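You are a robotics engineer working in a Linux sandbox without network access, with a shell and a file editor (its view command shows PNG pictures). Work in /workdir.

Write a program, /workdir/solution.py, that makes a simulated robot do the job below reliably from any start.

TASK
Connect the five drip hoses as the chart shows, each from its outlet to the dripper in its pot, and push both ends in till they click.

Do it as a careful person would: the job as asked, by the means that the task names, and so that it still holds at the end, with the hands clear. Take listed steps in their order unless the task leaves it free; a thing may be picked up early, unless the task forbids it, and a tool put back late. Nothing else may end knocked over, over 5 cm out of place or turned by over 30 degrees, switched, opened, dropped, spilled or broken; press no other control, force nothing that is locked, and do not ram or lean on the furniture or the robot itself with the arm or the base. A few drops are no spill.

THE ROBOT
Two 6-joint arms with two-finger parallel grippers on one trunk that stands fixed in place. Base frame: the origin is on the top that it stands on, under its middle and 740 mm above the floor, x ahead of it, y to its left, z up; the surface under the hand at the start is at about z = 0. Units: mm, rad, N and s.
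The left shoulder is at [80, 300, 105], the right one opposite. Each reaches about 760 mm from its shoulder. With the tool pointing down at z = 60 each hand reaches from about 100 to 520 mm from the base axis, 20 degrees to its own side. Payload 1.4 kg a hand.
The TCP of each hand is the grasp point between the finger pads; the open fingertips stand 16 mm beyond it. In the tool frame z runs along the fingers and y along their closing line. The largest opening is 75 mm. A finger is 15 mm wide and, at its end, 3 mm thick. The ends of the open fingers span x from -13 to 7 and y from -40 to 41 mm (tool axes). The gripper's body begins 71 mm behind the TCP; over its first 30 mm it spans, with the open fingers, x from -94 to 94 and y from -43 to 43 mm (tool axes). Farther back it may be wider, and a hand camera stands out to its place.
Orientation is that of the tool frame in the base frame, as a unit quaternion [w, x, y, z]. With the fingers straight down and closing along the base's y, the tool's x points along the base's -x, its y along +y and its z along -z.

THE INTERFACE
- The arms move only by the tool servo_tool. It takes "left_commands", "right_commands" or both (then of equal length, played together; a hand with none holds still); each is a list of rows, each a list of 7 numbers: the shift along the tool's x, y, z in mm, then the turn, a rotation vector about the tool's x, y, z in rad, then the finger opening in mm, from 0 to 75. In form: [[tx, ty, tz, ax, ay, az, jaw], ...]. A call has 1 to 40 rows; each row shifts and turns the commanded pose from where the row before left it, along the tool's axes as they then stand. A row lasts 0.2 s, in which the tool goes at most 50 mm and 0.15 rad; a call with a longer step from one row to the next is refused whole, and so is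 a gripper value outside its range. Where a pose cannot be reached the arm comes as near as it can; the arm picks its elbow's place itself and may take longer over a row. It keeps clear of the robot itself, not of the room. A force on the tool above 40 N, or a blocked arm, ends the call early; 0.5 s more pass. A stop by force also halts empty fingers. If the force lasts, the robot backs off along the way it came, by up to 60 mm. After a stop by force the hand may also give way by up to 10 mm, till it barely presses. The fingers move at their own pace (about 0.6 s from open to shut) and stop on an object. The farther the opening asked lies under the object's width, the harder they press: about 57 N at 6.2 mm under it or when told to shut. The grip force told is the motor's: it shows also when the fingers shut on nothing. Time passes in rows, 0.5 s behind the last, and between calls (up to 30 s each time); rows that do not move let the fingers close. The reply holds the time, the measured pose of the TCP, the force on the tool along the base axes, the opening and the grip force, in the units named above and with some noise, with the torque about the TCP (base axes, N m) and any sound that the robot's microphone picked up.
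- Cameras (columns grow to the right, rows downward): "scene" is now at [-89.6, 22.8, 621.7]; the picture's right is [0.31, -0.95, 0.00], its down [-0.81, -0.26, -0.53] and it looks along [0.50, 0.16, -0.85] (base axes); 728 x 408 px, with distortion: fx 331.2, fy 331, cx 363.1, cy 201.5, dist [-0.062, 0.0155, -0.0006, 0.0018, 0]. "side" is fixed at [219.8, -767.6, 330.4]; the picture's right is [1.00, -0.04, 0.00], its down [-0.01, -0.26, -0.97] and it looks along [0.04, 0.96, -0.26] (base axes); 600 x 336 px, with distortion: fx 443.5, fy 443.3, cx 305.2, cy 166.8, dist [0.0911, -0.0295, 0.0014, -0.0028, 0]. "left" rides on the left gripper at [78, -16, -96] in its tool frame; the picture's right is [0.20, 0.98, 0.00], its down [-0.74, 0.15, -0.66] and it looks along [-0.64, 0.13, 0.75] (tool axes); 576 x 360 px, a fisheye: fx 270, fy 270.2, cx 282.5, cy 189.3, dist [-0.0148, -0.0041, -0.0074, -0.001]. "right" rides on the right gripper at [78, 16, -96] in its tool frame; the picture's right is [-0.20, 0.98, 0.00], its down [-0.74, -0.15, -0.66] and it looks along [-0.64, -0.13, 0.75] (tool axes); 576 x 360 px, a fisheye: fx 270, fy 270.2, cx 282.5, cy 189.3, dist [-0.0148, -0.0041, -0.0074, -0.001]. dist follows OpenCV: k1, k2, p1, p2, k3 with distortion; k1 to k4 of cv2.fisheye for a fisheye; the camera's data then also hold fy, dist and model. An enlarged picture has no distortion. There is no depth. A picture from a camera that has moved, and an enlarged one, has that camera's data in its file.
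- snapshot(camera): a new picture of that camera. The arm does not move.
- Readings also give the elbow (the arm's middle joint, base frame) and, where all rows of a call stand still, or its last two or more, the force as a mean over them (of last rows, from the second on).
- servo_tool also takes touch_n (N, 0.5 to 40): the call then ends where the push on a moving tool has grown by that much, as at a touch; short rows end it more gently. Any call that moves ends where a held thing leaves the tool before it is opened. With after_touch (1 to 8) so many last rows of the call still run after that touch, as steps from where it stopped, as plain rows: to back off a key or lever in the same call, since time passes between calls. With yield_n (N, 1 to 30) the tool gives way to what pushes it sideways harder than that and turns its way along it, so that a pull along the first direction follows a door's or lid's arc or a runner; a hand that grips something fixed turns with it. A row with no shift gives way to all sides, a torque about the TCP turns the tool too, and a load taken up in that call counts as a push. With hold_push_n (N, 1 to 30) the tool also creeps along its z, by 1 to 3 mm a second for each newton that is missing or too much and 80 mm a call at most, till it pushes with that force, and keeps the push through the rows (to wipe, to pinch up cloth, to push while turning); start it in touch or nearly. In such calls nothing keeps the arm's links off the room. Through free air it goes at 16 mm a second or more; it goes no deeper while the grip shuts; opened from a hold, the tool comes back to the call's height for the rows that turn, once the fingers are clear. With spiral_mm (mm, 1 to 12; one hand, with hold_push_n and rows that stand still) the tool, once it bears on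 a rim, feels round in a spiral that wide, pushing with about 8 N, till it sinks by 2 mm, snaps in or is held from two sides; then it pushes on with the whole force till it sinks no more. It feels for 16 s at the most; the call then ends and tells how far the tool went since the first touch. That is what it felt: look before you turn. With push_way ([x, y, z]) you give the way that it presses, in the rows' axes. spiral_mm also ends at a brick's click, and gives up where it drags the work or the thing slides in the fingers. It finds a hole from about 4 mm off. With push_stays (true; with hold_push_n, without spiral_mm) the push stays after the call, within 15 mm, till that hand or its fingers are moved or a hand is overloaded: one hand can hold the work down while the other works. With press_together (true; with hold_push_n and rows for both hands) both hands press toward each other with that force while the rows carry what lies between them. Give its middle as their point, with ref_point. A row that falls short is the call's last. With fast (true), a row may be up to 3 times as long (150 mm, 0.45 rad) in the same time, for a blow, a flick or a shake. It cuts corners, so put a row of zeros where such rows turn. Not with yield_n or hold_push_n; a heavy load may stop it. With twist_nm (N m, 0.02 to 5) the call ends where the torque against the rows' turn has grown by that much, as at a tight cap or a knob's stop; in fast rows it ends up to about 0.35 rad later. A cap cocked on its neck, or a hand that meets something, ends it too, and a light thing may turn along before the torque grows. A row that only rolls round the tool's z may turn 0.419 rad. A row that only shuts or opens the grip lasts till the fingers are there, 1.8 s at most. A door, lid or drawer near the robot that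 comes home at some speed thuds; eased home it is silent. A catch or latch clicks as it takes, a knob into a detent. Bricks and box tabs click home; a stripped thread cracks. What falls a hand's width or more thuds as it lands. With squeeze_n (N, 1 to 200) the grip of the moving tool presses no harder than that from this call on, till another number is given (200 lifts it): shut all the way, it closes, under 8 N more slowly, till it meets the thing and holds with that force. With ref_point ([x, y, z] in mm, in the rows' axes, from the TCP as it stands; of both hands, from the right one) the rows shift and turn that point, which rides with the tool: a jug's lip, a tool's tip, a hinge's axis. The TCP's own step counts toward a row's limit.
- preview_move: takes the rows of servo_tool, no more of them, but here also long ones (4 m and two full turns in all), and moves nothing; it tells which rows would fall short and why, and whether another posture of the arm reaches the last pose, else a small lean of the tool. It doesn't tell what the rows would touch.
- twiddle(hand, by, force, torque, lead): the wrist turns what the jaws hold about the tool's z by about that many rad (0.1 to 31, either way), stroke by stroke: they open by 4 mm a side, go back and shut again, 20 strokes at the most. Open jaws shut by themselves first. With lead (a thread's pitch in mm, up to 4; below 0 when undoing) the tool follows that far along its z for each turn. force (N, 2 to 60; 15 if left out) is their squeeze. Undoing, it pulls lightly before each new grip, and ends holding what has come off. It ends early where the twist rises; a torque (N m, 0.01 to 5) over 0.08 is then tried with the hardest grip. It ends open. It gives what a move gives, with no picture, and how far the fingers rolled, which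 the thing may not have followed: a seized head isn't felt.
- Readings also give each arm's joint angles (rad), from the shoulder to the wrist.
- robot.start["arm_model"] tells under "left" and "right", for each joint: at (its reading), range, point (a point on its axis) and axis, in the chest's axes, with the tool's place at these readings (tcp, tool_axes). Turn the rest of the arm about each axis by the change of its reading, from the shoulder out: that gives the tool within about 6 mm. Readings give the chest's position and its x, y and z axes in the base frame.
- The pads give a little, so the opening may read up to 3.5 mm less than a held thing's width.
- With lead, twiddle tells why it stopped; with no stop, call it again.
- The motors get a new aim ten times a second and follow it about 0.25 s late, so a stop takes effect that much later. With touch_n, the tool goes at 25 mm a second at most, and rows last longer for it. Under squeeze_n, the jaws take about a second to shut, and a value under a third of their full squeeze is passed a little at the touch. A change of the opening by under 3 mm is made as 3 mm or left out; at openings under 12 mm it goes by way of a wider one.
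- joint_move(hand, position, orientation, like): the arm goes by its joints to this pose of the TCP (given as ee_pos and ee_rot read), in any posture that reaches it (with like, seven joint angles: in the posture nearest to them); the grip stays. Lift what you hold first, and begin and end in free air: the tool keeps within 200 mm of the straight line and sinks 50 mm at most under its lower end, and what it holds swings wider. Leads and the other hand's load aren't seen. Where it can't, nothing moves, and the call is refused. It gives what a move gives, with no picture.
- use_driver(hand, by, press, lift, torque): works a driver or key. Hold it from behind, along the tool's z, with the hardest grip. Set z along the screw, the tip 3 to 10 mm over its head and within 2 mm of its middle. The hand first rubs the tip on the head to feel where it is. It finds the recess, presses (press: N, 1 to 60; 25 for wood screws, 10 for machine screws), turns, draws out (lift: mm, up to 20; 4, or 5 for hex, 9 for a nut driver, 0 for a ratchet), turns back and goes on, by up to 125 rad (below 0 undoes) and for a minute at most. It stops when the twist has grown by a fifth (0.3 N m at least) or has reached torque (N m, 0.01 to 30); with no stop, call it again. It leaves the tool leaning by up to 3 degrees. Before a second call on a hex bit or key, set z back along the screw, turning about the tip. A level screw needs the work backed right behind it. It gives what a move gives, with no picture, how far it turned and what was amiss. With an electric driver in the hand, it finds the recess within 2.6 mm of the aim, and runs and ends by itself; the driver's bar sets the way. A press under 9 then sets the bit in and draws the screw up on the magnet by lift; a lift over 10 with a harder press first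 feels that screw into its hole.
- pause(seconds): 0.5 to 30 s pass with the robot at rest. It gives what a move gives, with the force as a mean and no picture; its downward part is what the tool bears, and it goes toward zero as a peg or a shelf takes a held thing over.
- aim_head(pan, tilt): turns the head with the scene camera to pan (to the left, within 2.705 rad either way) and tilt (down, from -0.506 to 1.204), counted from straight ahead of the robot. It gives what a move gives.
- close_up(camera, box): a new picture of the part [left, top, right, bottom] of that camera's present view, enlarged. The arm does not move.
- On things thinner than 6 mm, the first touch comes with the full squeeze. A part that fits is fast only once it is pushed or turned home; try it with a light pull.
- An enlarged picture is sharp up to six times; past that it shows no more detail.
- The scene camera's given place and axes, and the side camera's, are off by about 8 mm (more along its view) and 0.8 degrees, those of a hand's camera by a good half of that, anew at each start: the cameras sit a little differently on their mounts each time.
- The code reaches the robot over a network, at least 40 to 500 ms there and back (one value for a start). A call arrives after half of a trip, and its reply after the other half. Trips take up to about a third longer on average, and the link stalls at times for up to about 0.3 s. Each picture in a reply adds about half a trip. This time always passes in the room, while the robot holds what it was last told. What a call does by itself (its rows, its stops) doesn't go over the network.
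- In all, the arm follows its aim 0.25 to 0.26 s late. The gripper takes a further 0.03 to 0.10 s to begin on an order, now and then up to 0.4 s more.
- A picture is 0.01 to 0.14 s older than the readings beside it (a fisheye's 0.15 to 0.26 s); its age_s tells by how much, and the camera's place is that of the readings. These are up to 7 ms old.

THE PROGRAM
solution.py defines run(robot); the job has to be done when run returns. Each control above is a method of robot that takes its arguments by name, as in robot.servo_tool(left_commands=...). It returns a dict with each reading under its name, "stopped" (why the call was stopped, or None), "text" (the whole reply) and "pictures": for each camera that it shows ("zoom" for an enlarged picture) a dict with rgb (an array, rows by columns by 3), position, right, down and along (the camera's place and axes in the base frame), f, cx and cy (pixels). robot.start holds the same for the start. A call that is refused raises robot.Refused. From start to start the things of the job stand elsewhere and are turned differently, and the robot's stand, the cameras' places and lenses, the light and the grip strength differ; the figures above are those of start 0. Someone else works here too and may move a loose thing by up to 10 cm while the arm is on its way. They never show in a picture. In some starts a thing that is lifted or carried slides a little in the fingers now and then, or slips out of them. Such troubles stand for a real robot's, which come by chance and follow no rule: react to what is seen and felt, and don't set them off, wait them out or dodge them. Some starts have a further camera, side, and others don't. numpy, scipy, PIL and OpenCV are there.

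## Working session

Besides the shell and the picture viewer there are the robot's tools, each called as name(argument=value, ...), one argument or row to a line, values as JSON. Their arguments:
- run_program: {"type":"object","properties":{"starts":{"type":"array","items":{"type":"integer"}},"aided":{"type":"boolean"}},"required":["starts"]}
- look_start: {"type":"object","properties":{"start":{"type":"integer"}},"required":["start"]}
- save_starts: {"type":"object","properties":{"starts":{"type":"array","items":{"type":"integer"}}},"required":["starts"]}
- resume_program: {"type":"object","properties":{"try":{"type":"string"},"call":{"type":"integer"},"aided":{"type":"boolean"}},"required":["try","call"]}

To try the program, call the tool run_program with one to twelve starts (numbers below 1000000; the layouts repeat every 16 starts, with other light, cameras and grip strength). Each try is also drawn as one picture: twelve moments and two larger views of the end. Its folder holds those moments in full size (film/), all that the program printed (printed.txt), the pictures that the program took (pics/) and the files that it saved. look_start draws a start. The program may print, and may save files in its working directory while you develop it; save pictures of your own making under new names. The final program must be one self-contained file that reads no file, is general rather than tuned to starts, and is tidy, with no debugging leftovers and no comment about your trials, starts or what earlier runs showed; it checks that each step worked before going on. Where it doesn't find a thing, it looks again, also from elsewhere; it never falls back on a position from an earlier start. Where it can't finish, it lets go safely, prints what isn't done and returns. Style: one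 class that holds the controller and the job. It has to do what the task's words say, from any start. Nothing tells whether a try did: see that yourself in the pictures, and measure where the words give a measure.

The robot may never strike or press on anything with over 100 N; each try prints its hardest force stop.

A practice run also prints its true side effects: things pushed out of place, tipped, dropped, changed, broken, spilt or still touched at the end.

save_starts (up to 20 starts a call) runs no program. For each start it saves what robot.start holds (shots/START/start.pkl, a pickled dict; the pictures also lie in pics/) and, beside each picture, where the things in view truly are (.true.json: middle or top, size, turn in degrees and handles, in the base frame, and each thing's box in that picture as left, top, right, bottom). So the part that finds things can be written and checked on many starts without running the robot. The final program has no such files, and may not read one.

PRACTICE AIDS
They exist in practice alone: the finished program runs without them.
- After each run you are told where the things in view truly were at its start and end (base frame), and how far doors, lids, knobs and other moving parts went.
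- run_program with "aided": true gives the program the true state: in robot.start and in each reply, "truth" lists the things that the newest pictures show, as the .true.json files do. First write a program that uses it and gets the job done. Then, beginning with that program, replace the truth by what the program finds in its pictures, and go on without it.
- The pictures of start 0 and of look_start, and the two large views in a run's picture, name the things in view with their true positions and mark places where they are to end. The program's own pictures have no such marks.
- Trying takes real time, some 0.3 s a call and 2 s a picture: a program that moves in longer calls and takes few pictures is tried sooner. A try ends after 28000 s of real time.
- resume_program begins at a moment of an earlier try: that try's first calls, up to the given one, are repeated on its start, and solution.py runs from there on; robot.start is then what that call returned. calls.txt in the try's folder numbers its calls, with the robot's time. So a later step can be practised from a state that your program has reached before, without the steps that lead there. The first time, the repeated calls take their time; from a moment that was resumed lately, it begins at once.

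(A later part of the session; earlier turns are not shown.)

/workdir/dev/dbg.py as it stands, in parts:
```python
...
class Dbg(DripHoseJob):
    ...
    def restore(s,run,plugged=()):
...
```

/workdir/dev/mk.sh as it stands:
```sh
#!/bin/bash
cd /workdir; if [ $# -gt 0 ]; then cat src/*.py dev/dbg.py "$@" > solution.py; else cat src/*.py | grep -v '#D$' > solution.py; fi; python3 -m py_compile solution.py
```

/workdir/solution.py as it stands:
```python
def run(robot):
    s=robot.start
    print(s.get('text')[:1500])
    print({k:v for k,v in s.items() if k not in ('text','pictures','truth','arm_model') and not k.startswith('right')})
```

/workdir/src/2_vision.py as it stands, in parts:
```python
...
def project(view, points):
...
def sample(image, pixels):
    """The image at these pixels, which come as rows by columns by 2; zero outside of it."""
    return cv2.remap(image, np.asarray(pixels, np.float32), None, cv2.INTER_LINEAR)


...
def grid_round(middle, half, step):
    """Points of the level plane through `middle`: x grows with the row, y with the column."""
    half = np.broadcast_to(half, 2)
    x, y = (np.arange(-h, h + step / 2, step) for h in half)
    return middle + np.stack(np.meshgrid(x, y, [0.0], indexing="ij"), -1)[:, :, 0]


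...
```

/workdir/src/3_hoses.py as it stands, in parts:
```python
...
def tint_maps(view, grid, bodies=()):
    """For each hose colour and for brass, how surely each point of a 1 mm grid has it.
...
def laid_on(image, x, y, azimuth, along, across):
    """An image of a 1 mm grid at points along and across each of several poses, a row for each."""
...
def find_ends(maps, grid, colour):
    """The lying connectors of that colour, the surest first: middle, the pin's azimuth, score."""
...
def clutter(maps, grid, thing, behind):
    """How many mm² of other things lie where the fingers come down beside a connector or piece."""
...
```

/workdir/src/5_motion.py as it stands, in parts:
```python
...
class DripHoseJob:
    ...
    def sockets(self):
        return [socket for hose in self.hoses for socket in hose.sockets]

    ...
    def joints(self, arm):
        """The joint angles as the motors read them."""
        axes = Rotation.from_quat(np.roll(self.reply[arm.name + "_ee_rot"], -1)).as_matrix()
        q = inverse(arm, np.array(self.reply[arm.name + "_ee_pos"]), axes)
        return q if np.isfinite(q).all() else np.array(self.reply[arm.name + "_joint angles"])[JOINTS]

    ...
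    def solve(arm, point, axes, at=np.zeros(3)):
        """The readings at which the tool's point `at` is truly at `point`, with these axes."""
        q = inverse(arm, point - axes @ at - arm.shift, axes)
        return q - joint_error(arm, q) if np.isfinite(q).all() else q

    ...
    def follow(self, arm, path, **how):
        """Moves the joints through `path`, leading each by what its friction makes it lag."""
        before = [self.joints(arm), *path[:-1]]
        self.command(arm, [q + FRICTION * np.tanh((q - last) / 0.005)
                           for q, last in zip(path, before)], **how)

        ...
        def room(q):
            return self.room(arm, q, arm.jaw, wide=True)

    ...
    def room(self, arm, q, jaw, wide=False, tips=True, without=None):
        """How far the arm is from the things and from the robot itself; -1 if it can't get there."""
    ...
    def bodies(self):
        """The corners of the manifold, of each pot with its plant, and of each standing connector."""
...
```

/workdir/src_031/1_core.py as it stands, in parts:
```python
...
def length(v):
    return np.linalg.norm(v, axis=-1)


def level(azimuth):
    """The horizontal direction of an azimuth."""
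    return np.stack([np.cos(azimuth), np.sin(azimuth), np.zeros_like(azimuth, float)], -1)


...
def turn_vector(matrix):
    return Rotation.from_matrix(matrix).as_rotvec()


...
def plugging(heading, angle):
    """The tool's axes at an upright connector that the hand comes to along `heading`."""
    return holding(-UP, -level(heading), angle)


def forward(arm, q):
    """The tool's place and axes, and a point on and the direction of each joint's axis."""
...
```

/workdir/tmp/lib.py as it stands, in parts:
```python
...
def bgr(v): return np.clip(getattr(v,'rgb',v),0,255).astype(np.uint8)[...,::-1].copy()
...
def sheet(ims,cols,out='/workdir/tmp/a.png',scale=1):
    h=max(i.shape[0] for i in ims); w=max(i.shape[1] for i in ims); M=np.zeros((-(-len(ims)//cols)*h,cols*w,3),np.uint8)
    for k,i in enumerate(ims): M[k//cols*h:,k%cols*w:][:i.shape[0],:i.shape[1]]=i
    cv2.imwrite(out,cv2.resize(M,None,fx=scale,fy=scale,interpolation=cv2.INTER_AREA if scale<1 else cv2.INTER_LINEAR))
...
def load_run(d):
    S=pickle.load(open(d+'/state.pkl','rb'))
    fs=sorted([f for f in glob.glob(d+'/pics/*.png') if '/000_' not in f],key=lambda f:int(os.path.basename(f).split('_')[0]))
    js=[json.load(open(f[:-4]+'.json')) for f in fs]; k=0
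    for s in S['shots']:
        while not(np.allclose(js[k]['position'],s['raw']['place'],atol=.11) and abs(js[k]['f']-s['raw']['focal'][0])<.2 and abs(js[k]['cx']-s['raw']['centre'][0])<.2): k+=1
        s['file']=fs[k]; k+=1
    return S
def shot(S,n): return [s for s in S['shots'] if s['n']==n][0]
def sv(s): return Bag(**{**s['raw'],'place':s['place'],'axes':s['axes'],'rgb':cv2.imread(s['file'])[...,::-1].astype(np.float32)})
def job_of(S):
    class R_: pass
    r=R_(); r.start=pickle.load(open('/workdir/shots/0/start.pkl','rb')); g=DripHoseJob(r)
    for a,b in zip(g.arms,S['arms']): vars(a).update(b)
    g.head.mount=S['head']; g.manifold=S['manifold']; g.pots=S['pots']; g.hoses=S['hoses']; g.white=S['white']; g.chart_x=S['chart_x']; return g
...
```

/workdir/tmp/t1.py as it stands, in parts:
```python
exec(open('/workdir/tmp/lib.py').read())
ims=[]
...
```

resume_program(
  try="042_start178",
  call=184,
  aided=true,
)

```text
start 178: the program ran to its end; ended at 275 s after 0 calls; force stops 0; side effects: dl grey hose a is still touched; picture: runs/043_start178/film.png
truly, at the start (base frame, mm): green drip hose middle [273.0, -61.0, 3.0]; green hose connector middle [276.0, 165.0, 6.0], turned -173.0 degrees; green hose connector middle [289.0, -287.0, 6.0], turned -174.0 degrees; black drip hose middle [292.0, 36.0, 3.0]; black hose connector middle [256.0, 257.0, 6.0], turned -177.0 degrees; black hose connector middle [328.0, -186.0, 6.0], turned -172.0 degrees; white drip hose middle [229.0, -59.0, 3.0]; white hose connector middle [200.0, 164.0, 6.0], turned -174.0 degrees; white hose connector middle [248.0, -283.0, 6.0], turned -172.0 degrees; brown drip hose middle [232.0, 95.0, 4.0]; brown hose connector middle [252.0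, 320.0, 6.0], turned 174.0 degrees; brown hose connector middle [201.0, -128.0, 6.0], turned 177.0 degrees; grey drip hose middle [120.0, 84.0, 3.0]; grey hose connector middle [183.0, 301.0, 6.0], turned 163.0 degrees; grey hose connector middle [57.0, -134.0, 6.0], turned 163.0 degrees; red orchid pot middle [388.0, 339.0, 74.0], turned -90.0 degrees
truly, at the end (base frame, mm): green drip hose middle [273.0, -61.0, 3.0]; green hose connector middle [276.0, 165.0, 6.0], turned 179.0 degrees; green hose connector middle [289.0, -287.0, 6.0], turned -173.0 degrees; black drip hose middle [292.0, 36.0, 3.0]; black hose connector middle [256.0, 257.0, 6.0], turned -179.0 degrees; black hose connector middle [328.0, -186.0, 6.0], turned -171.0 degrees; white drip hose middle [322.0, -67.0, 48.0]; white hose connector middle [326.0, 82.0, 55.0], turned -11.0 degrees; white hose connector middle [249.0, -258.0, 6.0], turned 174.0 degrees; brown drip hose middle [435.0, 129.0, 125.0]; brown hose connector middle [406.0, 208.0, 107.0], turned -9.0 degrees; brown hose connector middle [328.0, 32.0, 55.0], turned -170.0 degrees; grey drip hose middle [193.0, -63.0, 118.0]; grey hose connector middle [265.0, 6.0, 199.0], turned -4.0 degrees; grey hose connector middle [61.0, -131.0, 6.0], turned 138.0 degrees; drip manifold middle [318.0, 71.0, 25.0], turned -89.0 degrees
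t: 275.1
left_ee_pos: [243.8, 4.3, 210.3]
left_ee_rot: [0.572, 0.001, 0.811, -0.124]
left_wrist_force: [-0.8, 2.2, -0.4]
left_ft_torque: [-0.02, -0.02, 0.0]
left_grip_width: 11.2
left_grasp_force: 57.5
left_joint angles: [1.398, -0.262, 0.0, 2.103, 0.447, 2.642, 0.867]
left_elbow: [51.9, 346.9, 360.0]
right_ee_pos: [235.0, -364.7, 405.3]
right_ee_rot: [0.509, 0.151, 0.842, -0.09]
right_wrist_force: [0.9, 0.0, -0.1]
right_ft_torque: [0.03, 0.03, -0.02]
right_grip_width: 25.9
right_grasp_force: 0.0
right_joint angles: [-0.358, -0.552, 0.0, 1.253, 1.353, 1.566, 0.0]
right_elbow: [-51.1, -259.0, 330.1]
left joints allow a turn about the tool's z of: [2.967, -1.222]
chest position: [0.1, -0.0, 104.9]
chest axes: [[1.0, 0.0, 0.0], [0.0, 1.0, 0.0], [0.0, 0.0, 1.0]]
head pan, tilt: [-0.002, 0.878]
{'stopped': None, 't': 275.1, 'left_ee_pos': [243.8, 4.3, 210.3], 'left_ee_rot': [0.572, 0.001, 0.811, -0.124], 'left_wrist_force': [-0.8, 2.2, -0.4], 'left_ft_torque': [-0.02, -0.02, 0.0], 'left_grip_width': 11.2, 'left_grasp_force': 57.5, 'left_joint angles': [1.398, -0.262, 0.0, 2.103, 0.447, 2.642, 0.867], 'left_elbow': [51.9, 346.9, 360.0], "left joints allow a turn about the tool's z of": [2.967, -1.222], 'chest position': [0.1, -0.0, 104.9], 'chest axes': [[1.0, 0.0, 0.0], [0.0, 1.0, 0.0], [0.0, 0.0, 1.0]], 'head pan, tilt': [-0.002, 0.878]}
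```

```bash
cd /workdir && cat > dev/x10.py <<'P'
def run(robot):
    g=Dbg(robot); g.restore('042_start178'); a=g.arms[0]
    np.set_printoptions(precision=2)
    sock=np.array([329.,-18.,44.]); h=-10*DEG; axes=plugging(h,LEAN); tip=GRASP+PIN_TIP*np.array([np.sin(LEAN),0,np.cos(LEAN)])
    print('now',g.joints(a))
    for p in (sock+70*UP-60*level(h),sock+40*UP,sock):
        q=g.solve(a,p,axes,tip); P,A=forward(a,q)[:2]; p0,A0=forward(a,g.joints(a))[:2]
        print('goal',q,P,g.room(a,q,12))
        r=robot.preview_move(left_commands=[[*(A0.T@(P-p0)),*turn_vector(A0.T@A),0]]); print(r['text'][:500])
    r=robot.preview_move(left_commands=[[0]*7]); print(r['text'][:500])
    q=g.solve(a,sock+70*UP-60*level(h),axes,tip); a.command=g.joints(a); a.jaw=0
    g.follow(a,[q]); print(g.joints(a),g.reply['text'][:200])
P
dev/mk.sh dev/x10.py
```

```text
(no output)
```

resume_program(
  try="042_start178",
  call=184,
  aided=true,
)

```text
start 178: the program ran to its end; ended at 278 s after 9 calls; force stops 0; side effects: dl grey hose a is still touched; picture: runs/044_start178/film.png
truly, at the start (base frame, mm): green drip hose middle [273.0, -61.0, 3.0]; green hose connector middle [276.0, 165.0, 6.0], turned -173.0 degrees; green hose connector middle [289.0, -287.0, 6.0], turned -174.0 degrees; black drip hose middle [292.0, 36.0, 3.0]; black hose connector middle [256.0, 257.0, 6.0], turned -177.0 degrees; black hose connector middle [328.0, -186.0, 6.0], turned -172.0 degrees; white drip hose middle [229.0, -59.0, 3.0]; white hose connector middle [200.0, 164.0, 6.0], turned -174.0 degrees; white hose connector middle [248.0, -283.0, 6.0], turned -172.0 degrees; brown drip hose middle [232.0, 95.0, 4.0]; brown hose connector middle [252.0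, 320.0, 6.0], turned 174.0 degrees; brown hose connector middle [201.0, -128.0, 6.0], turned 177.0 degrees; grey drip hose middle [120.0, 84.0, 3.0]; grey hose connector middle [183.0, 301.0, 6.0], turned 163.0 degrees; grey hose connector middle [57.0, -134.0, 6.0], turned 163.0 degrees; red orchid pot middle [388.0, 339.0, 74.0], turned -90.0 degrees
truly, at the end (base frame, mm): green drip hose middle [273.0, -61.0, 3.0]; green hose connector middle [276.0, 165.0, 6.0], turned 179.0 degrees; green hose connector middle [289.0, -287.0, 6.0], turned -173.0 degrees; black drip hose middle [292.0, 36.0, 3.0]; black hose connector middle [256.0, 257.0, 6.0], turned -179.0 degrees; black hose connector middle [328.0, -186.0, 6.0], turned -171.0 degrees; white drip hose middle [322.0, -67.0, 48.0]; white hose connector middle [326.0, 82.0, 55.0], turned -11.0 degrees; white hose connector middle [249.0, -258.0, 6.0], turned 174.0 degrees; brown drip hose middle [435.0, 129.0, 125.0]; brown hose connector middle [406.0, 208.0, 107.0], turned -9.0 degrees; brown hose connector middle [328.0, 32.0, 55.0], turned -170.0 degrees; grey drip hose middle [214.0, -82.0, 80.0]; grey hose connector middle [273.0, -14.0, 141.0], turned -6.0 degrees; grey hose connector middle [61.0, -131.0, 6.0], turned 138.0 degrees; drip manifold middle [318.0, 71.0, 25.0], turned -89.0 degrees
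now [ 1.4  -0.26  2.1   0.45  2.64  0.87]
goal [ 1.34 -0.1   2.08  0.46  2.5   0.87] [250.94 -15.64 154.47] 70.57798998065991
every row is in reach
goal [1.17 0.02 2.12 0.14 2.38 0.66] [311.51 -26.37 127.23] 23.89905048828186
every row is in reach
goal [ 1.17  0.08  2.22 -0.03  2.38  0.66] [311.75 -26.92  87.14] 17.4737747747418
every row is in reach
every row is in reach
[ 1.34 -0.09  2.06  0.46  2.5   0.86] t: 277.9
left_ee_pos: [251.5, -17.7, 155.5]
left_ee_rot: [0.513, 0.048, 0.853, -0.085]
left_wrist_force: [-1.4, -1.5, -0.9]
left_ft_torque: [-0.01, -0.05, 0.05]
left_grip_width: 11.2
left_grasp_force:
```

```bash
cd /workdir && grep -E 'white \[' runs/042_start179/log.txt | cut -c1-150 | head -14; python3 - <<'P'
exec(open('/workdir/tmp/lib.py').read())
S=load_run('/workdir/runs/042_start179')
ims=[]
for s in S['shots']:
    if (s['tag']=='table' and s['n'] in (59,239,275,314,354,355)) or s['n'] in (359,393):
        im=cv2.imread(s['file']); k=520/im.shape[1]; im=cv2.resize(im,None,fx=k,fy=k,interpolation=cv2.INTER_AREA)
        cv2.putText(im,'%d %s'%(s['n'],s['tag']),(3,14),0,.45,(0,255,255),1); ims.append(im)
sheet(ims,3)
for s in S['shots']:
    if s['tag']=='table' and s['n']<360:
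        c=[t['centre'] for t in s['truth'] if t['name']=='white hose connector']
        if len(c)==2 and c!=globals().get('last'): print(s['n'],c); last=c
P
```

```text
[60 98] white [(216, 76, 104, 0.99, 0), (317, -367, -78, 0.85, 0)]
[95 163] white [(216, 76, 104, 0.99, 0), (317, -366, -75, 0.82, 0)]
[132 227] white [(216, 76, 104, 0.99, 0), (317, -366, -74, 0.81, 0)]
[167 290] white [(216, 76, 104, 0.99, 0), (317, -368, -75, 0.82, 0)]
[205 355] white [(216, 76, 104, 0.99, 0), (317, -367, -73, 0.82, 0)]
[239 417] white [(216, 77, 104, 1.0, 0), (317, -368, -75, 0.81, 0)]
[277 482] white [(381, -31, -116, 0.79, 0)]
[316 554] white []
[357 623] white [(381, -31, -117, 0.79, 1)]
[366 641] white [(381, -31, -117, 0.79, 0)]
[391 695] white [(381, -31, -117, 0.79, 1), (465, -77, 168, 0.77, 0)]
[400 715] white [(381, -31, -116, 0.79, 0)]
[425 768] white [(381, -31, -117, 0.79, 0), (465, -77, 170, 0.76, 0)]
[434 789] white [(381, -31, -116, 0.79, 0)]
58 [[214.0, 75.0, 6.0], [316.0, -367.0, 6.0]]
93 [[214.0, 75.0, 6.0], [315.0, -366.0, 6.0]]
275 [[379.0, -31.0, 9.0], [441.0, -104.0, 41.0]]
```

View /workdir/tmp/a.png

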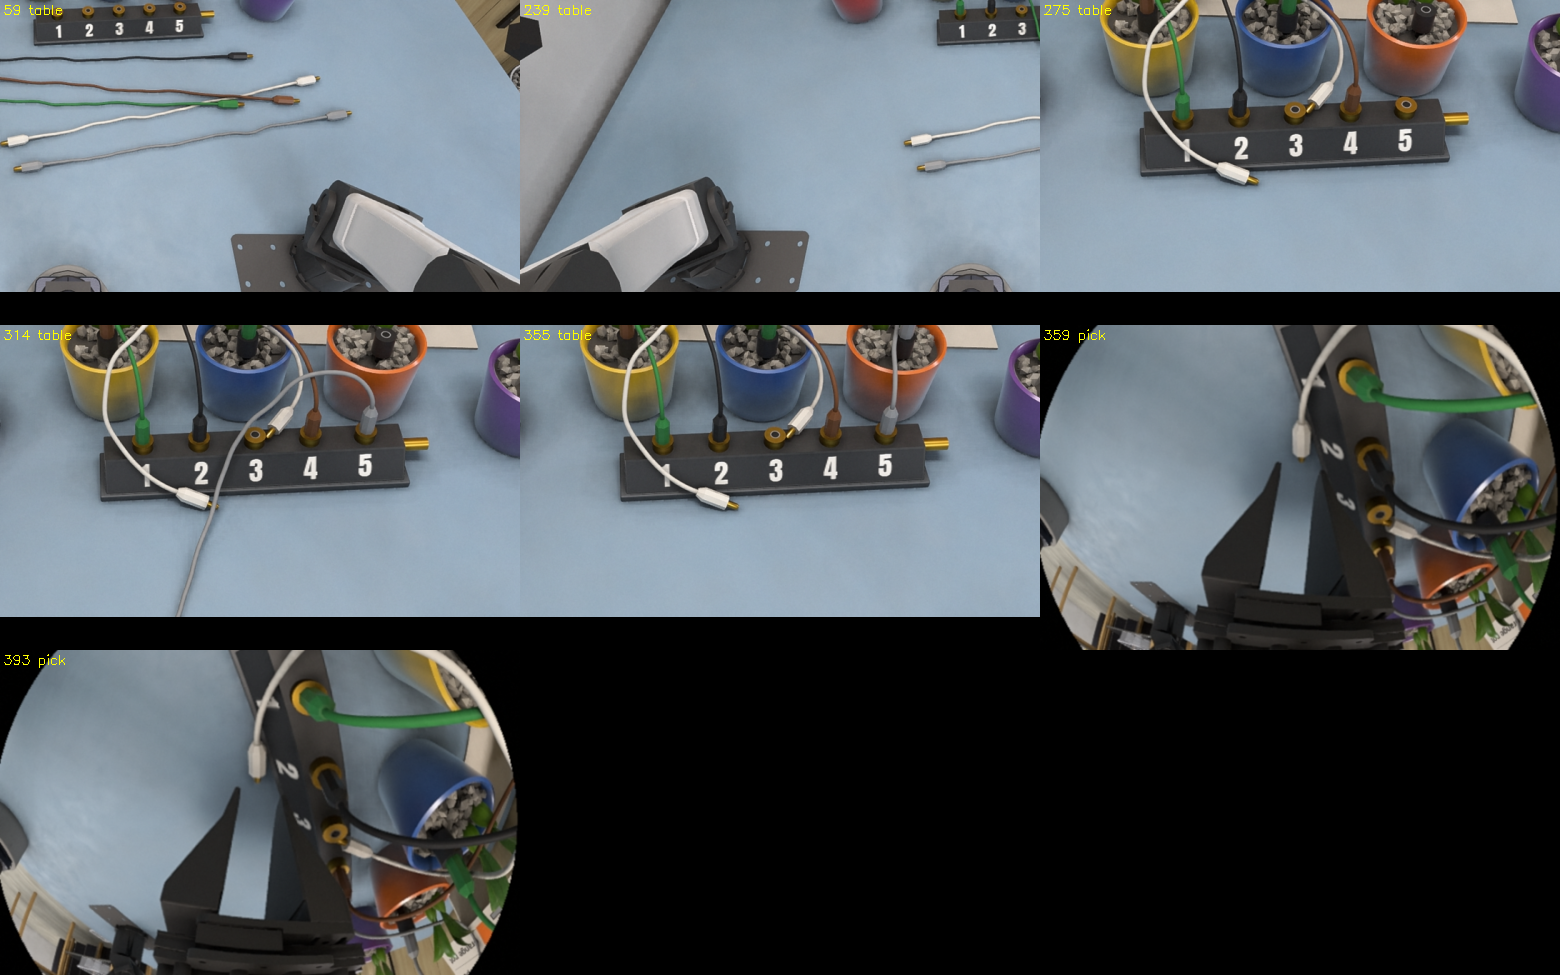

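```bash
cd /workdir && ls runs | awk -F_ '{print $2}' | sort -u | tr '\n' ' '; ls shots; python3 - <<'P'
exec(open('/workdir/tmp/lib.py').read())
ims=[]
for r in ['042_start177','042_start178','042_start179','042_start181','041_start109','041_start126']:
    S=load_run('/workdir/runs/'+r); L=[s for s in S['shots'] if s['tag']=='table'][1:3]
    gs=[grid_round(np.array([270,195.25*side,3]),(140,195),.5) for side in (-1,1)]
    im=np.hstack([sample(sv(s).rgb,project(sv(s),g)) for s,g in zip(L,gs)])[::-1,::-1]
    ims.append(bgr(im))
sheet(ims[:3],1)
P
```

```text
start0 start1 start109 start126 start13 start144 start156 start167 start168 start17 start177 start178 start179 start18 start181 start19 start2 start35 start4 start53 start71 start90 0
1
10
11
12
13
14
15
2
3
4
5
6
7
8
9
```

View /workdir/tmp/a.png

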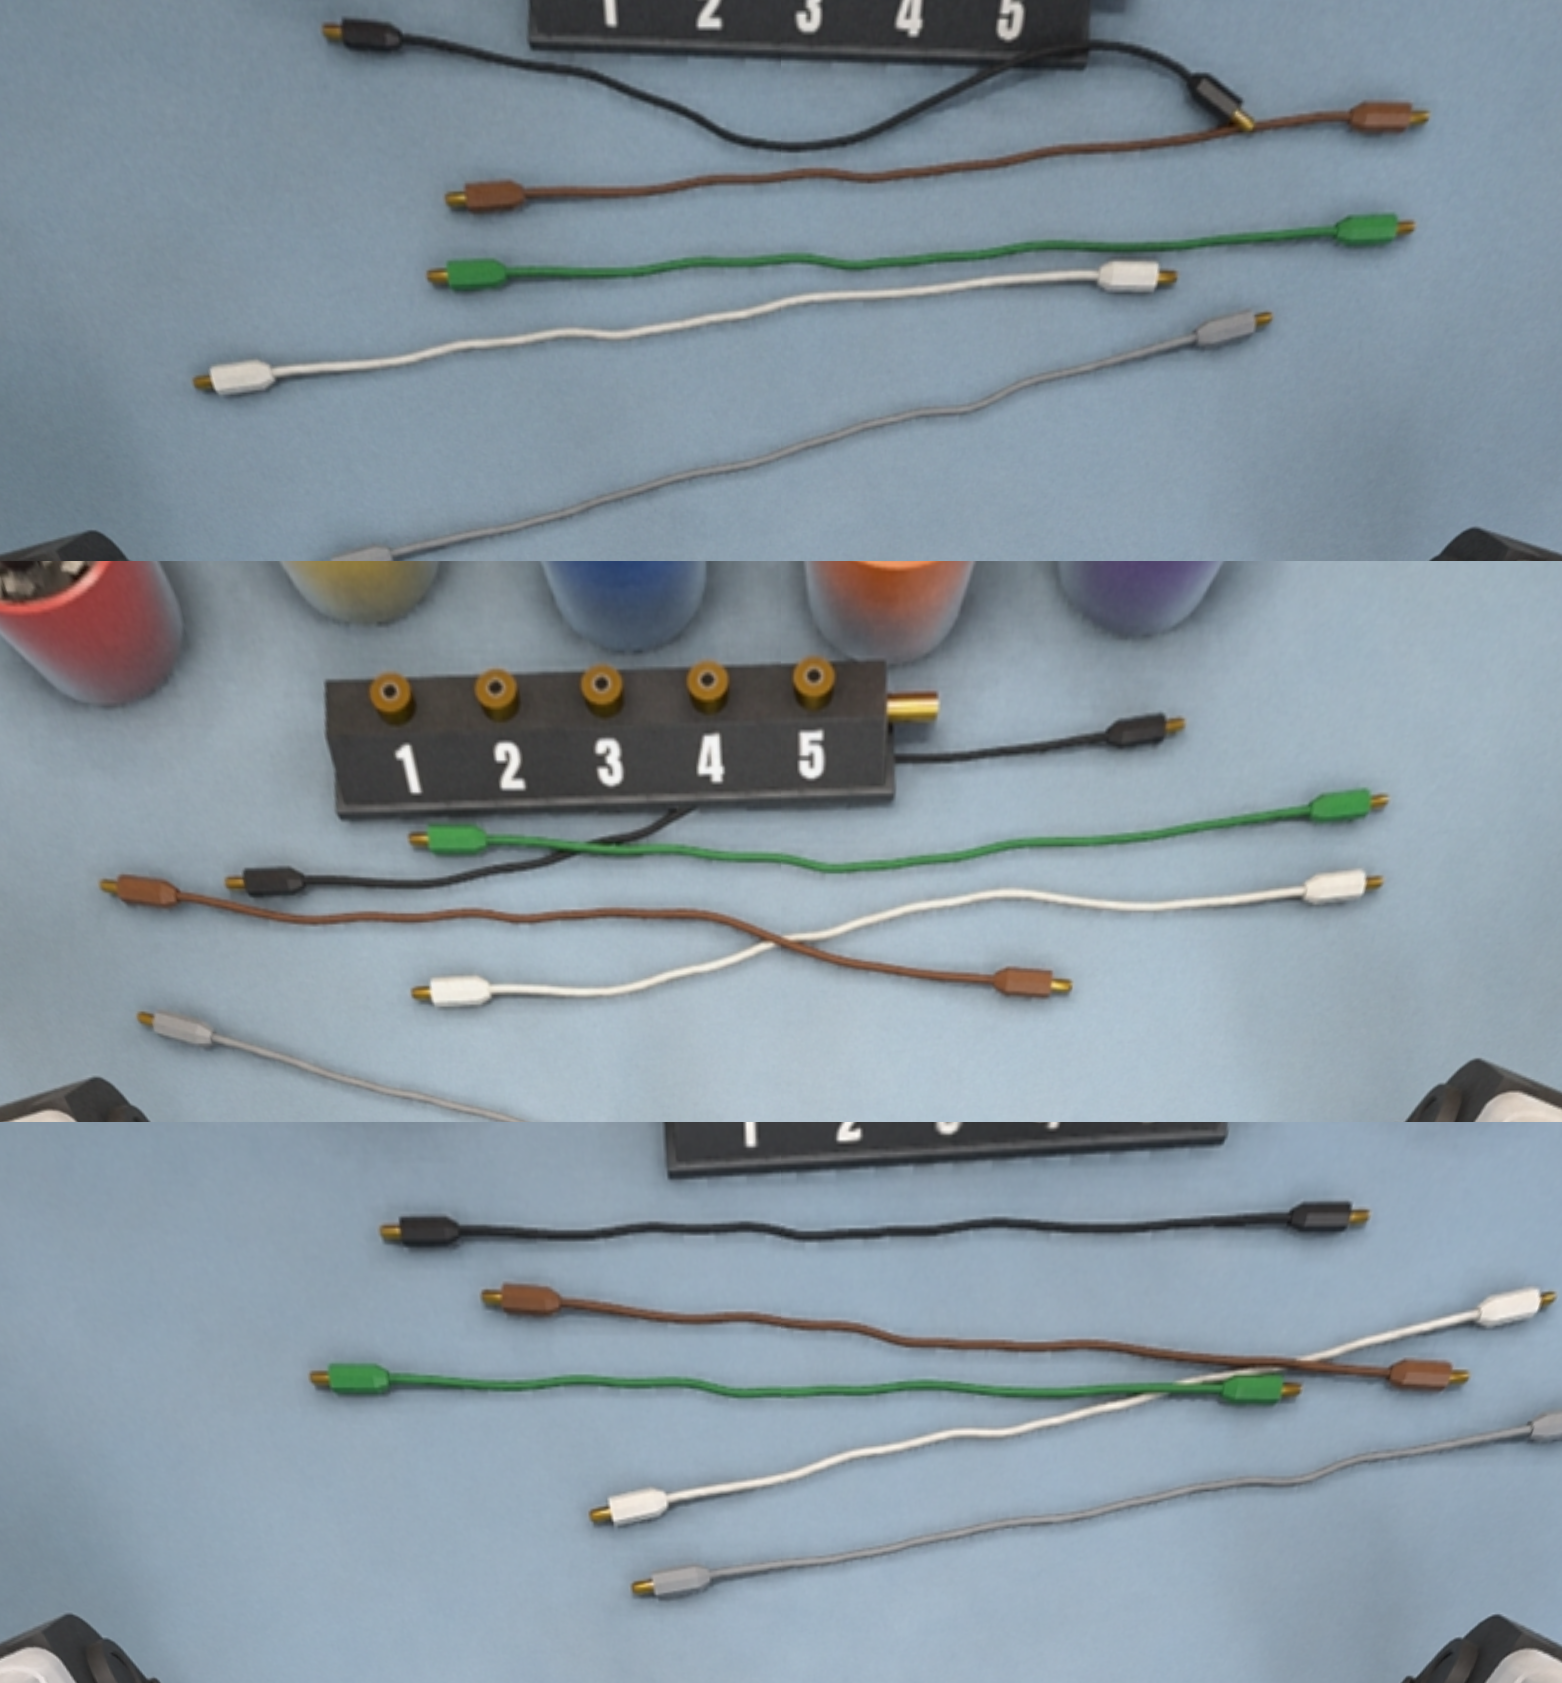

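```bash
cd /workdir && sed -n '/^\[239/,/^\[262/p' runs/042_start179/log.txt | cut -c1-150 | head -22; python3 - <<'P'
exec(open('/workdir/tmp/lib.py').read())
S=load_run('/workdir/runs/042_start179')
ims=[]
for s in S['shots']:
    if 240<s['n']<270:
        im=cv2.imread(s['file']); k=360/im.shape[0]; im=cv2.resize(im,None,fx=k,fy=k,interpolation=cv2.INTER_AREA)[::-1,::-1].copy()
        cv2.putText(im,'%d %s'%(s['n'],s['tag']),(3,14),0,.45,(0,255,255),1); ims.append(im)
cv2.imwrite('tmp/a.png',np.hstack(ims[:4]))
P
```

```text
[239 417] green [(274, -234, -89, 1.08, 1)]
[239 417] black []
[239 417] white [(216, 77, 104, 1.0, 0), (317, -368, -75, 0.81, 0)]
[239 417] brown []
[239 417] grey [(179, 55, 101, 1.0, 0), (259, -394, -80, 0.91, 0)]
[240 417] == green right PLUG the blue pot [ 274.3 -234.8    6. ] 10
[242 425] seen [-1.6 -1.   0. ] -1.4 1.10
[248 433] down off [0.6 0.1 0. ] w 22.8 F [-2.1, 0.8, 5.4]
[249 435] shut off [ 1.8 -0.5  0.1] w 11.0 F [-1.0, -0.3, 5.3]
[251 437] pin [0.3 0.  0.1] [ 0.2  0.1 -0.4] 0.58
[254 444] pin [ 0.1 -0.1  0. ] [0. 0. 0.] 0.72
[254 444] socket [ 2.9 -1.8 -0.8] 0.60
[256 447] pin [0.  0.2 0. ] [ 0.2  0.  -0.3] 0.60
[256 447] socket [-0.3 -0.2  0.1] 0.62
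[261 453] lowered off [-0.8 -0.4 -1.1] w 11.0 F [-2.5, 0.4, 1.3]
[263 460] worked off [-1.4  0.4 -4.2] w 11.0 F [2.0, 2.8, 1.5]
[265 464] pivoted off [-0.8 -1.8  0.3] w 26.0 F [-4.4, -2.6, -2.4]
[266 464] tilt 
[268 469] push 16 1 0  off [-3.3  0.4 -4.6] w 10.8 F [0.6, 0.6, 15.2]
[269 469] !! servo_tool None snap
[269 472] push 28 2 0  off [ -3.8  -0.2 -10.1] w 11.0 F [-1.2, -0.4, 14.9]
[275 482] digits False
```

View /workdir/tmp/a.png

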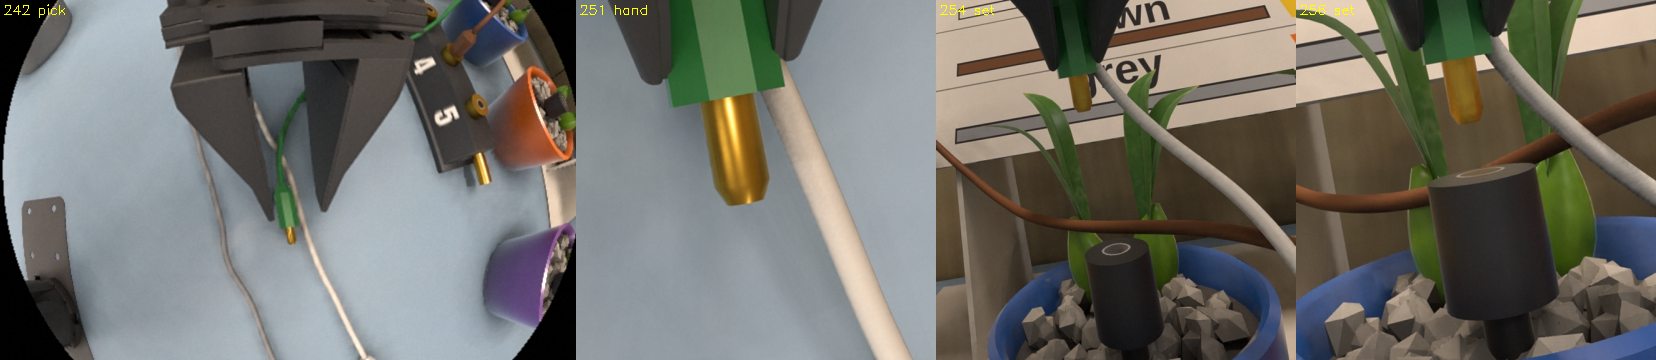

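```bash
cd /workdir && sed -n '/^\[167.*==/,/^\[24[0-3]/p' runs/042_start177/log.txt | grep -v 'pin \[' | cut -c1-130 | head -44; sed -n '/^\[495.*==/,$p' runs/042_start177/log.txt | grep -E 'push|snap' | cut -c1-130
```

```text
[167 267] == green right PLUG the blue pot [ 295.3 -262.5    6. ] 10
[169 274] seen [-1. -1.  0.] 0.4 1.10
[174 280] down off [-1.1 -0.7 -1. ] w 23.1 F [-1.9, -0.9, 2.9]
[175 282] shut off [ 0.3 -1.1 -1.1] w 11.1 F [-0.9, -1.2, 3.2]
[180 290] socket [ 2.7 -2.6 -1.8] 0.51
[182 292] socket [-0.1 -0.3  0. ] 0.60
[185 296] lowered off [0.7 1.1 3.2] w 11.1 F [-2.2, -1.4, 2.1]
[187 303] worked off [-2.  -1.4  0.2] w 11.1 F [-3.8, -3.4, -0.6]
[189 304] socket [-0.3  0.4  1.7] 0.60
[193 309] lowered off [-0.2  0.3  2. ] w 11.1 F [-1.0, -1.6, 1.3]
[195 316] worked off [-2.7 -3.4 -1.2] w 11.1 F [2.4, 0.5, 2.1]
[197 317] socket [-0.8  2.  -0. ] 0.60
[201 320] socket [-0.5  0.3 -0.5] 0.59
[203 322] lowered off [-1.1 -0.4  2. ] w 11.1 F [-2.1, -0.9, 1.6]
[205 329] worked off [-4.7  1.7 -0.5] w 11.1 F [0.8, 0.6, 0.2]
[207 331] socket [ 0.1 -0.2  0.1] 0.61
[211 335] lowered off [2.4 0.4 1.9] w 11.1 F [-4.8, -3.8, 0.9]
[213 342] worked off [ 0.1 -3.9 -1. ] w 11.1 F [0.4, 0.7, 1.6]
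[215 343] socket [-0.  -0.1  0.2] 0.61
[218 347] lowered off [ 0.  -0.4 -2.3] w 11.1 F [-5.2, -4.0, -1.3]
[220 354] worked off [-0.4 -0.1 -4.4] w 11.1 F [-0.1, 0.3, -0.2]
[222 358] pivoted off [-0.4 -0.4  2. ] w 26.0 F [-8.1, -4.3, -4.2]
[223 358] tilt 
[225 362] push 16 1 0  off [-3.8  0.  -7.1] w 11.1 F [0.0, 0.4, 13.4]
[226 365] push 28 2 0  off [ -4.4  -0.5 -10.3] w 10.9 F [3.4, 1.8, 17.1]
[227 368] push 30 4.5 0  off [ -5.7   0.5 -11.1] w 10.9 F [2.1, 1.4, 16.2]
[228 370] push 30 7 0  off [ -6.    0.2 -11.5] w 10.9 F [2.6, -0.2, 16.1]
[230 373] push 32 3 0 [(2, [492.0, -27.0, 109.0])] off [ -4.1  -1.1 -10.9] w 10.9 F [1.1, 2.2, 16.1]
[232 376] push 32 0 0 [(1, [493.0, -27.0, 109.0])] off [ -3.7  -1.2 -10.5] w 10.9 F [-2.2, 0.3, 14.1]
[234 379] push 32 -2.5 0 [(3, [494.0, -27.0, 108.0])] off [ -3.1  -0.8 -10.6] w 10.9 F [-4.0, -2.5, 12.5]
[236 382] push 32 0 3 [(3, [493.0, -28.0, 108.0])] off [ -3.7  -1.4 -10.9] w 10.9 F [3.5, 2.8, 16.1]
[238 386] push 32 3.5 3 [(4, [493.0, -28.0, 108.0])] off [ -4.9  -1.  -11.6] w 10.9 F [-1.0, 0.2, 14.2]
[239 386] !! servo_tool None snap
[240 389] push 32 7 3 [(6, [491.0, -29.0, 108.0])] off [ -7.4  -1.5 -12.2] w 10.9 F [3.3, 2.3, 17.1]
[520 861] push 16 1 0  off [-3.6  0.9 -5.4] w 11.2 F [1.8, 0.7, 14.6]
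[521 864] push 28 2 0  off [-3.8  2.3 -6.5] w 11.2 F [3.2, -1.0, 16.8]
[522 866] push 30 4.5 0  off [-4.1  2.  -8.4] w 11.2 F [-1.4, -1.3, 14.6]
[523 869] push 30 7 0  off [ -4.6   2.2 -11.1] w 11.1 F [3.1, -0.9, 15.3]
[525 872] push 32 3 0 [(4, [469.0, 226.0, 108.0])] off [ -5.8   1.7 -10.9] w 11.1 F [-2.5, 0.2, 12.5]
[527 875] push 32 0 0 [(4, [469.0, 226.0, 108.0])] off [ -6.9   1.9 -10.4] w 11.1 F [-2.1, 0.8, 10.1]
[529 878] push 32 -2.5 0 [(4, [469.0, 226.0, 108.0])] off [-7.3  2.1 -9.9] w 11.1 F [-2.2, 0.7, 12.1]
[530 878] !! servo_tool None snap
[531 881] push 32 0 3 [(3, [468.0, 225.0, 107.0])] off [ -7.7   2.4 -11.4] w 11.1 F [1.1, 0.4, 15.1]
```

```bash
cd /workdir && cat > tmp/t5.py <<'P'
exec(open('/workdir/tmp/lib.py').read())
# clutter as the hand camera sees it, for all picks
rows=[]
for r in sys.argv[1:]:
    S=load_run('/workdir/runs/'+r); g=job_of(S)
    for k in g.sockets(): k.taken=False
    log=open('/workdir/runs/'+r+'/log.txt').read().split('\n')
    import re
    steps=[(int(m[1]),m[2],np.array(m[3].split(),float)) for l in log for m in [re.match(r'\[(\d+) \d+\] == (\w+) \w+ \w+ [^\[]*\[([^\]]*)\]',l)] if m]
    out=[]
    for s in S['shots']:
        if s['tag']=='pick' and s['cam']!='scene' and not s['zoom']:
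            n,col,mid=[x for x in steps if x[0]<s['n']][-1]
            if s['n']>n+5: continue
            grid=grid_round(mid,60,1.0); maps=tint_maps(sv(s),grid,g.bodies()); E=find_ends(maps,grid,col)
            if E:
                e=min(E,key=lambda e:length(e.middle-mid)); out.append('%d:%.2f/%d'%(s['n'],e.score,clutter(maps,grid,e,22)))
            else: out.append('%d:none'%s['n'])
    print(r,*out)
P
python3 tmp/t5.py 042_start177 042_start178 042_start179 042_start181 041_start109 041_start126
```

```text
042_start177 64:1.08/110 98:1.02/118 131:1.11/85 169:1.10/110 250:1.04/103 300:1.06/111 342:0.96/117 383:0.93/112 418:1.04/11 439:0.94/120 497:0.77/50
042_start178 62:1.09/54 100:0.99/33 135:1.01/94 171:0.87/98 202:1.11/82 247:1.04/50 276:0.89/88 303:0.97/1 326:1.00/102 361:0.98/0 384:1.02/0 406:1.06/0 428:1.00/5 451:1.01/88
042_start179 62:1.06/126 98:1.06/103 134:0.97/126 170:0.86/77 207:1.14/109 242:1.10/110 279:0.99/126 319:0.89/105 359:0.64/0 393:0.65/0 427:0.67/0 461:0.66/0 495:0.68/0
042_start181 64:1.07/118 103:1.07/104 143:1.09/114 181:1.03/111 217:1.00/97 256:0.87/114 293:1.02/115 330:0.94/68 365:1.03/74 405:0.89/89 433:0.93/91 471:1.14/6 494:1.09/90 532:1.13/89 567:1.09/99
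041_start109 64:1.14/109 108:1.10/115 156:0.98/110 198:1.06/104 250:1.05/83 290:1.04/78 325:1.09/108 370:1.09/0 393:0.94/77 431:none 453:1.01/3 476:1.09/94 514:1.09/3 536:0.91/78
041_start126 64:1.09/118 107:1.12/105 143:1.03/108 181:1.00/99 219:1.03/105 265:1.00/95 302:0.85/93 347:1.04/72 387:0.87/111 426:0.97/97
```

```bash
cd /workdir && cat > tmp/t6.py <<'P'
exec(open('/workdir/tmp/lib.py').read())
import re
ims=[]
for r,ns in [('042_start177',(418,497)),('042_start178',(303,361,384,428)),('042_start179',(242,359)),('042_start181',(471,)),('041_start109',(370,453,514))]:
    S=load_run('/workdir/runs/'+r); g=job_of(S)
    for k in g.sockets(): k.taken=False
    log=open('/workdir/runs/'+r+'/log.txt').read().split('\n')
    steps=[(int(m[1]),m[2],np.array(m[3].split(),float)) for l in log for m in [re.match(r'\[(\d+) \d+\] == (\w+) \w+ \w+ [^\[]*\[([^\]]*)\]',l)] if m]
    for n in ns:
        s=shot(S,n); _,col,mid=[x for x in steps if x[0]<n][-1]
        grid=grid_round(mid,60,1.0); maps=tint_maps(sv(s),grid,g.bodies()); e=min(find_ends(maps,grid,col),key=lambda e:length(e.middle-mid))
        al,ac=np.meshgrid(np.arange(-30,25,.25),np.arange(-16,16,.25))
        pts=e.middle+al[...,None]*level(e.azimuth)+ac[...,None]*level(e.azimuth+np.pi/2)
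        im=bgr(sample(sv(s).rgb,project(sv(s),pts)))
        m=np.dstack([laid_on(x,*(e.middle-grid[0,0])[:2],e.azimuth,al,ac).reshape(al.shape) for x in (maps['black'],maps['grey'],np.max([maps[k] for k in ('white','green','brown')],0))])
        im=np.vstack([im,np.uint8(m*255)])
        for y in (-12,-7.5,7.5,12):
            for o in (0,128): im[int((y+16)*4)+o,::4]=(0,255,255)
        ims.append(im)
sheet(ims,6)
P
python3 tmp/t6.py
```

```text
(no output)
```

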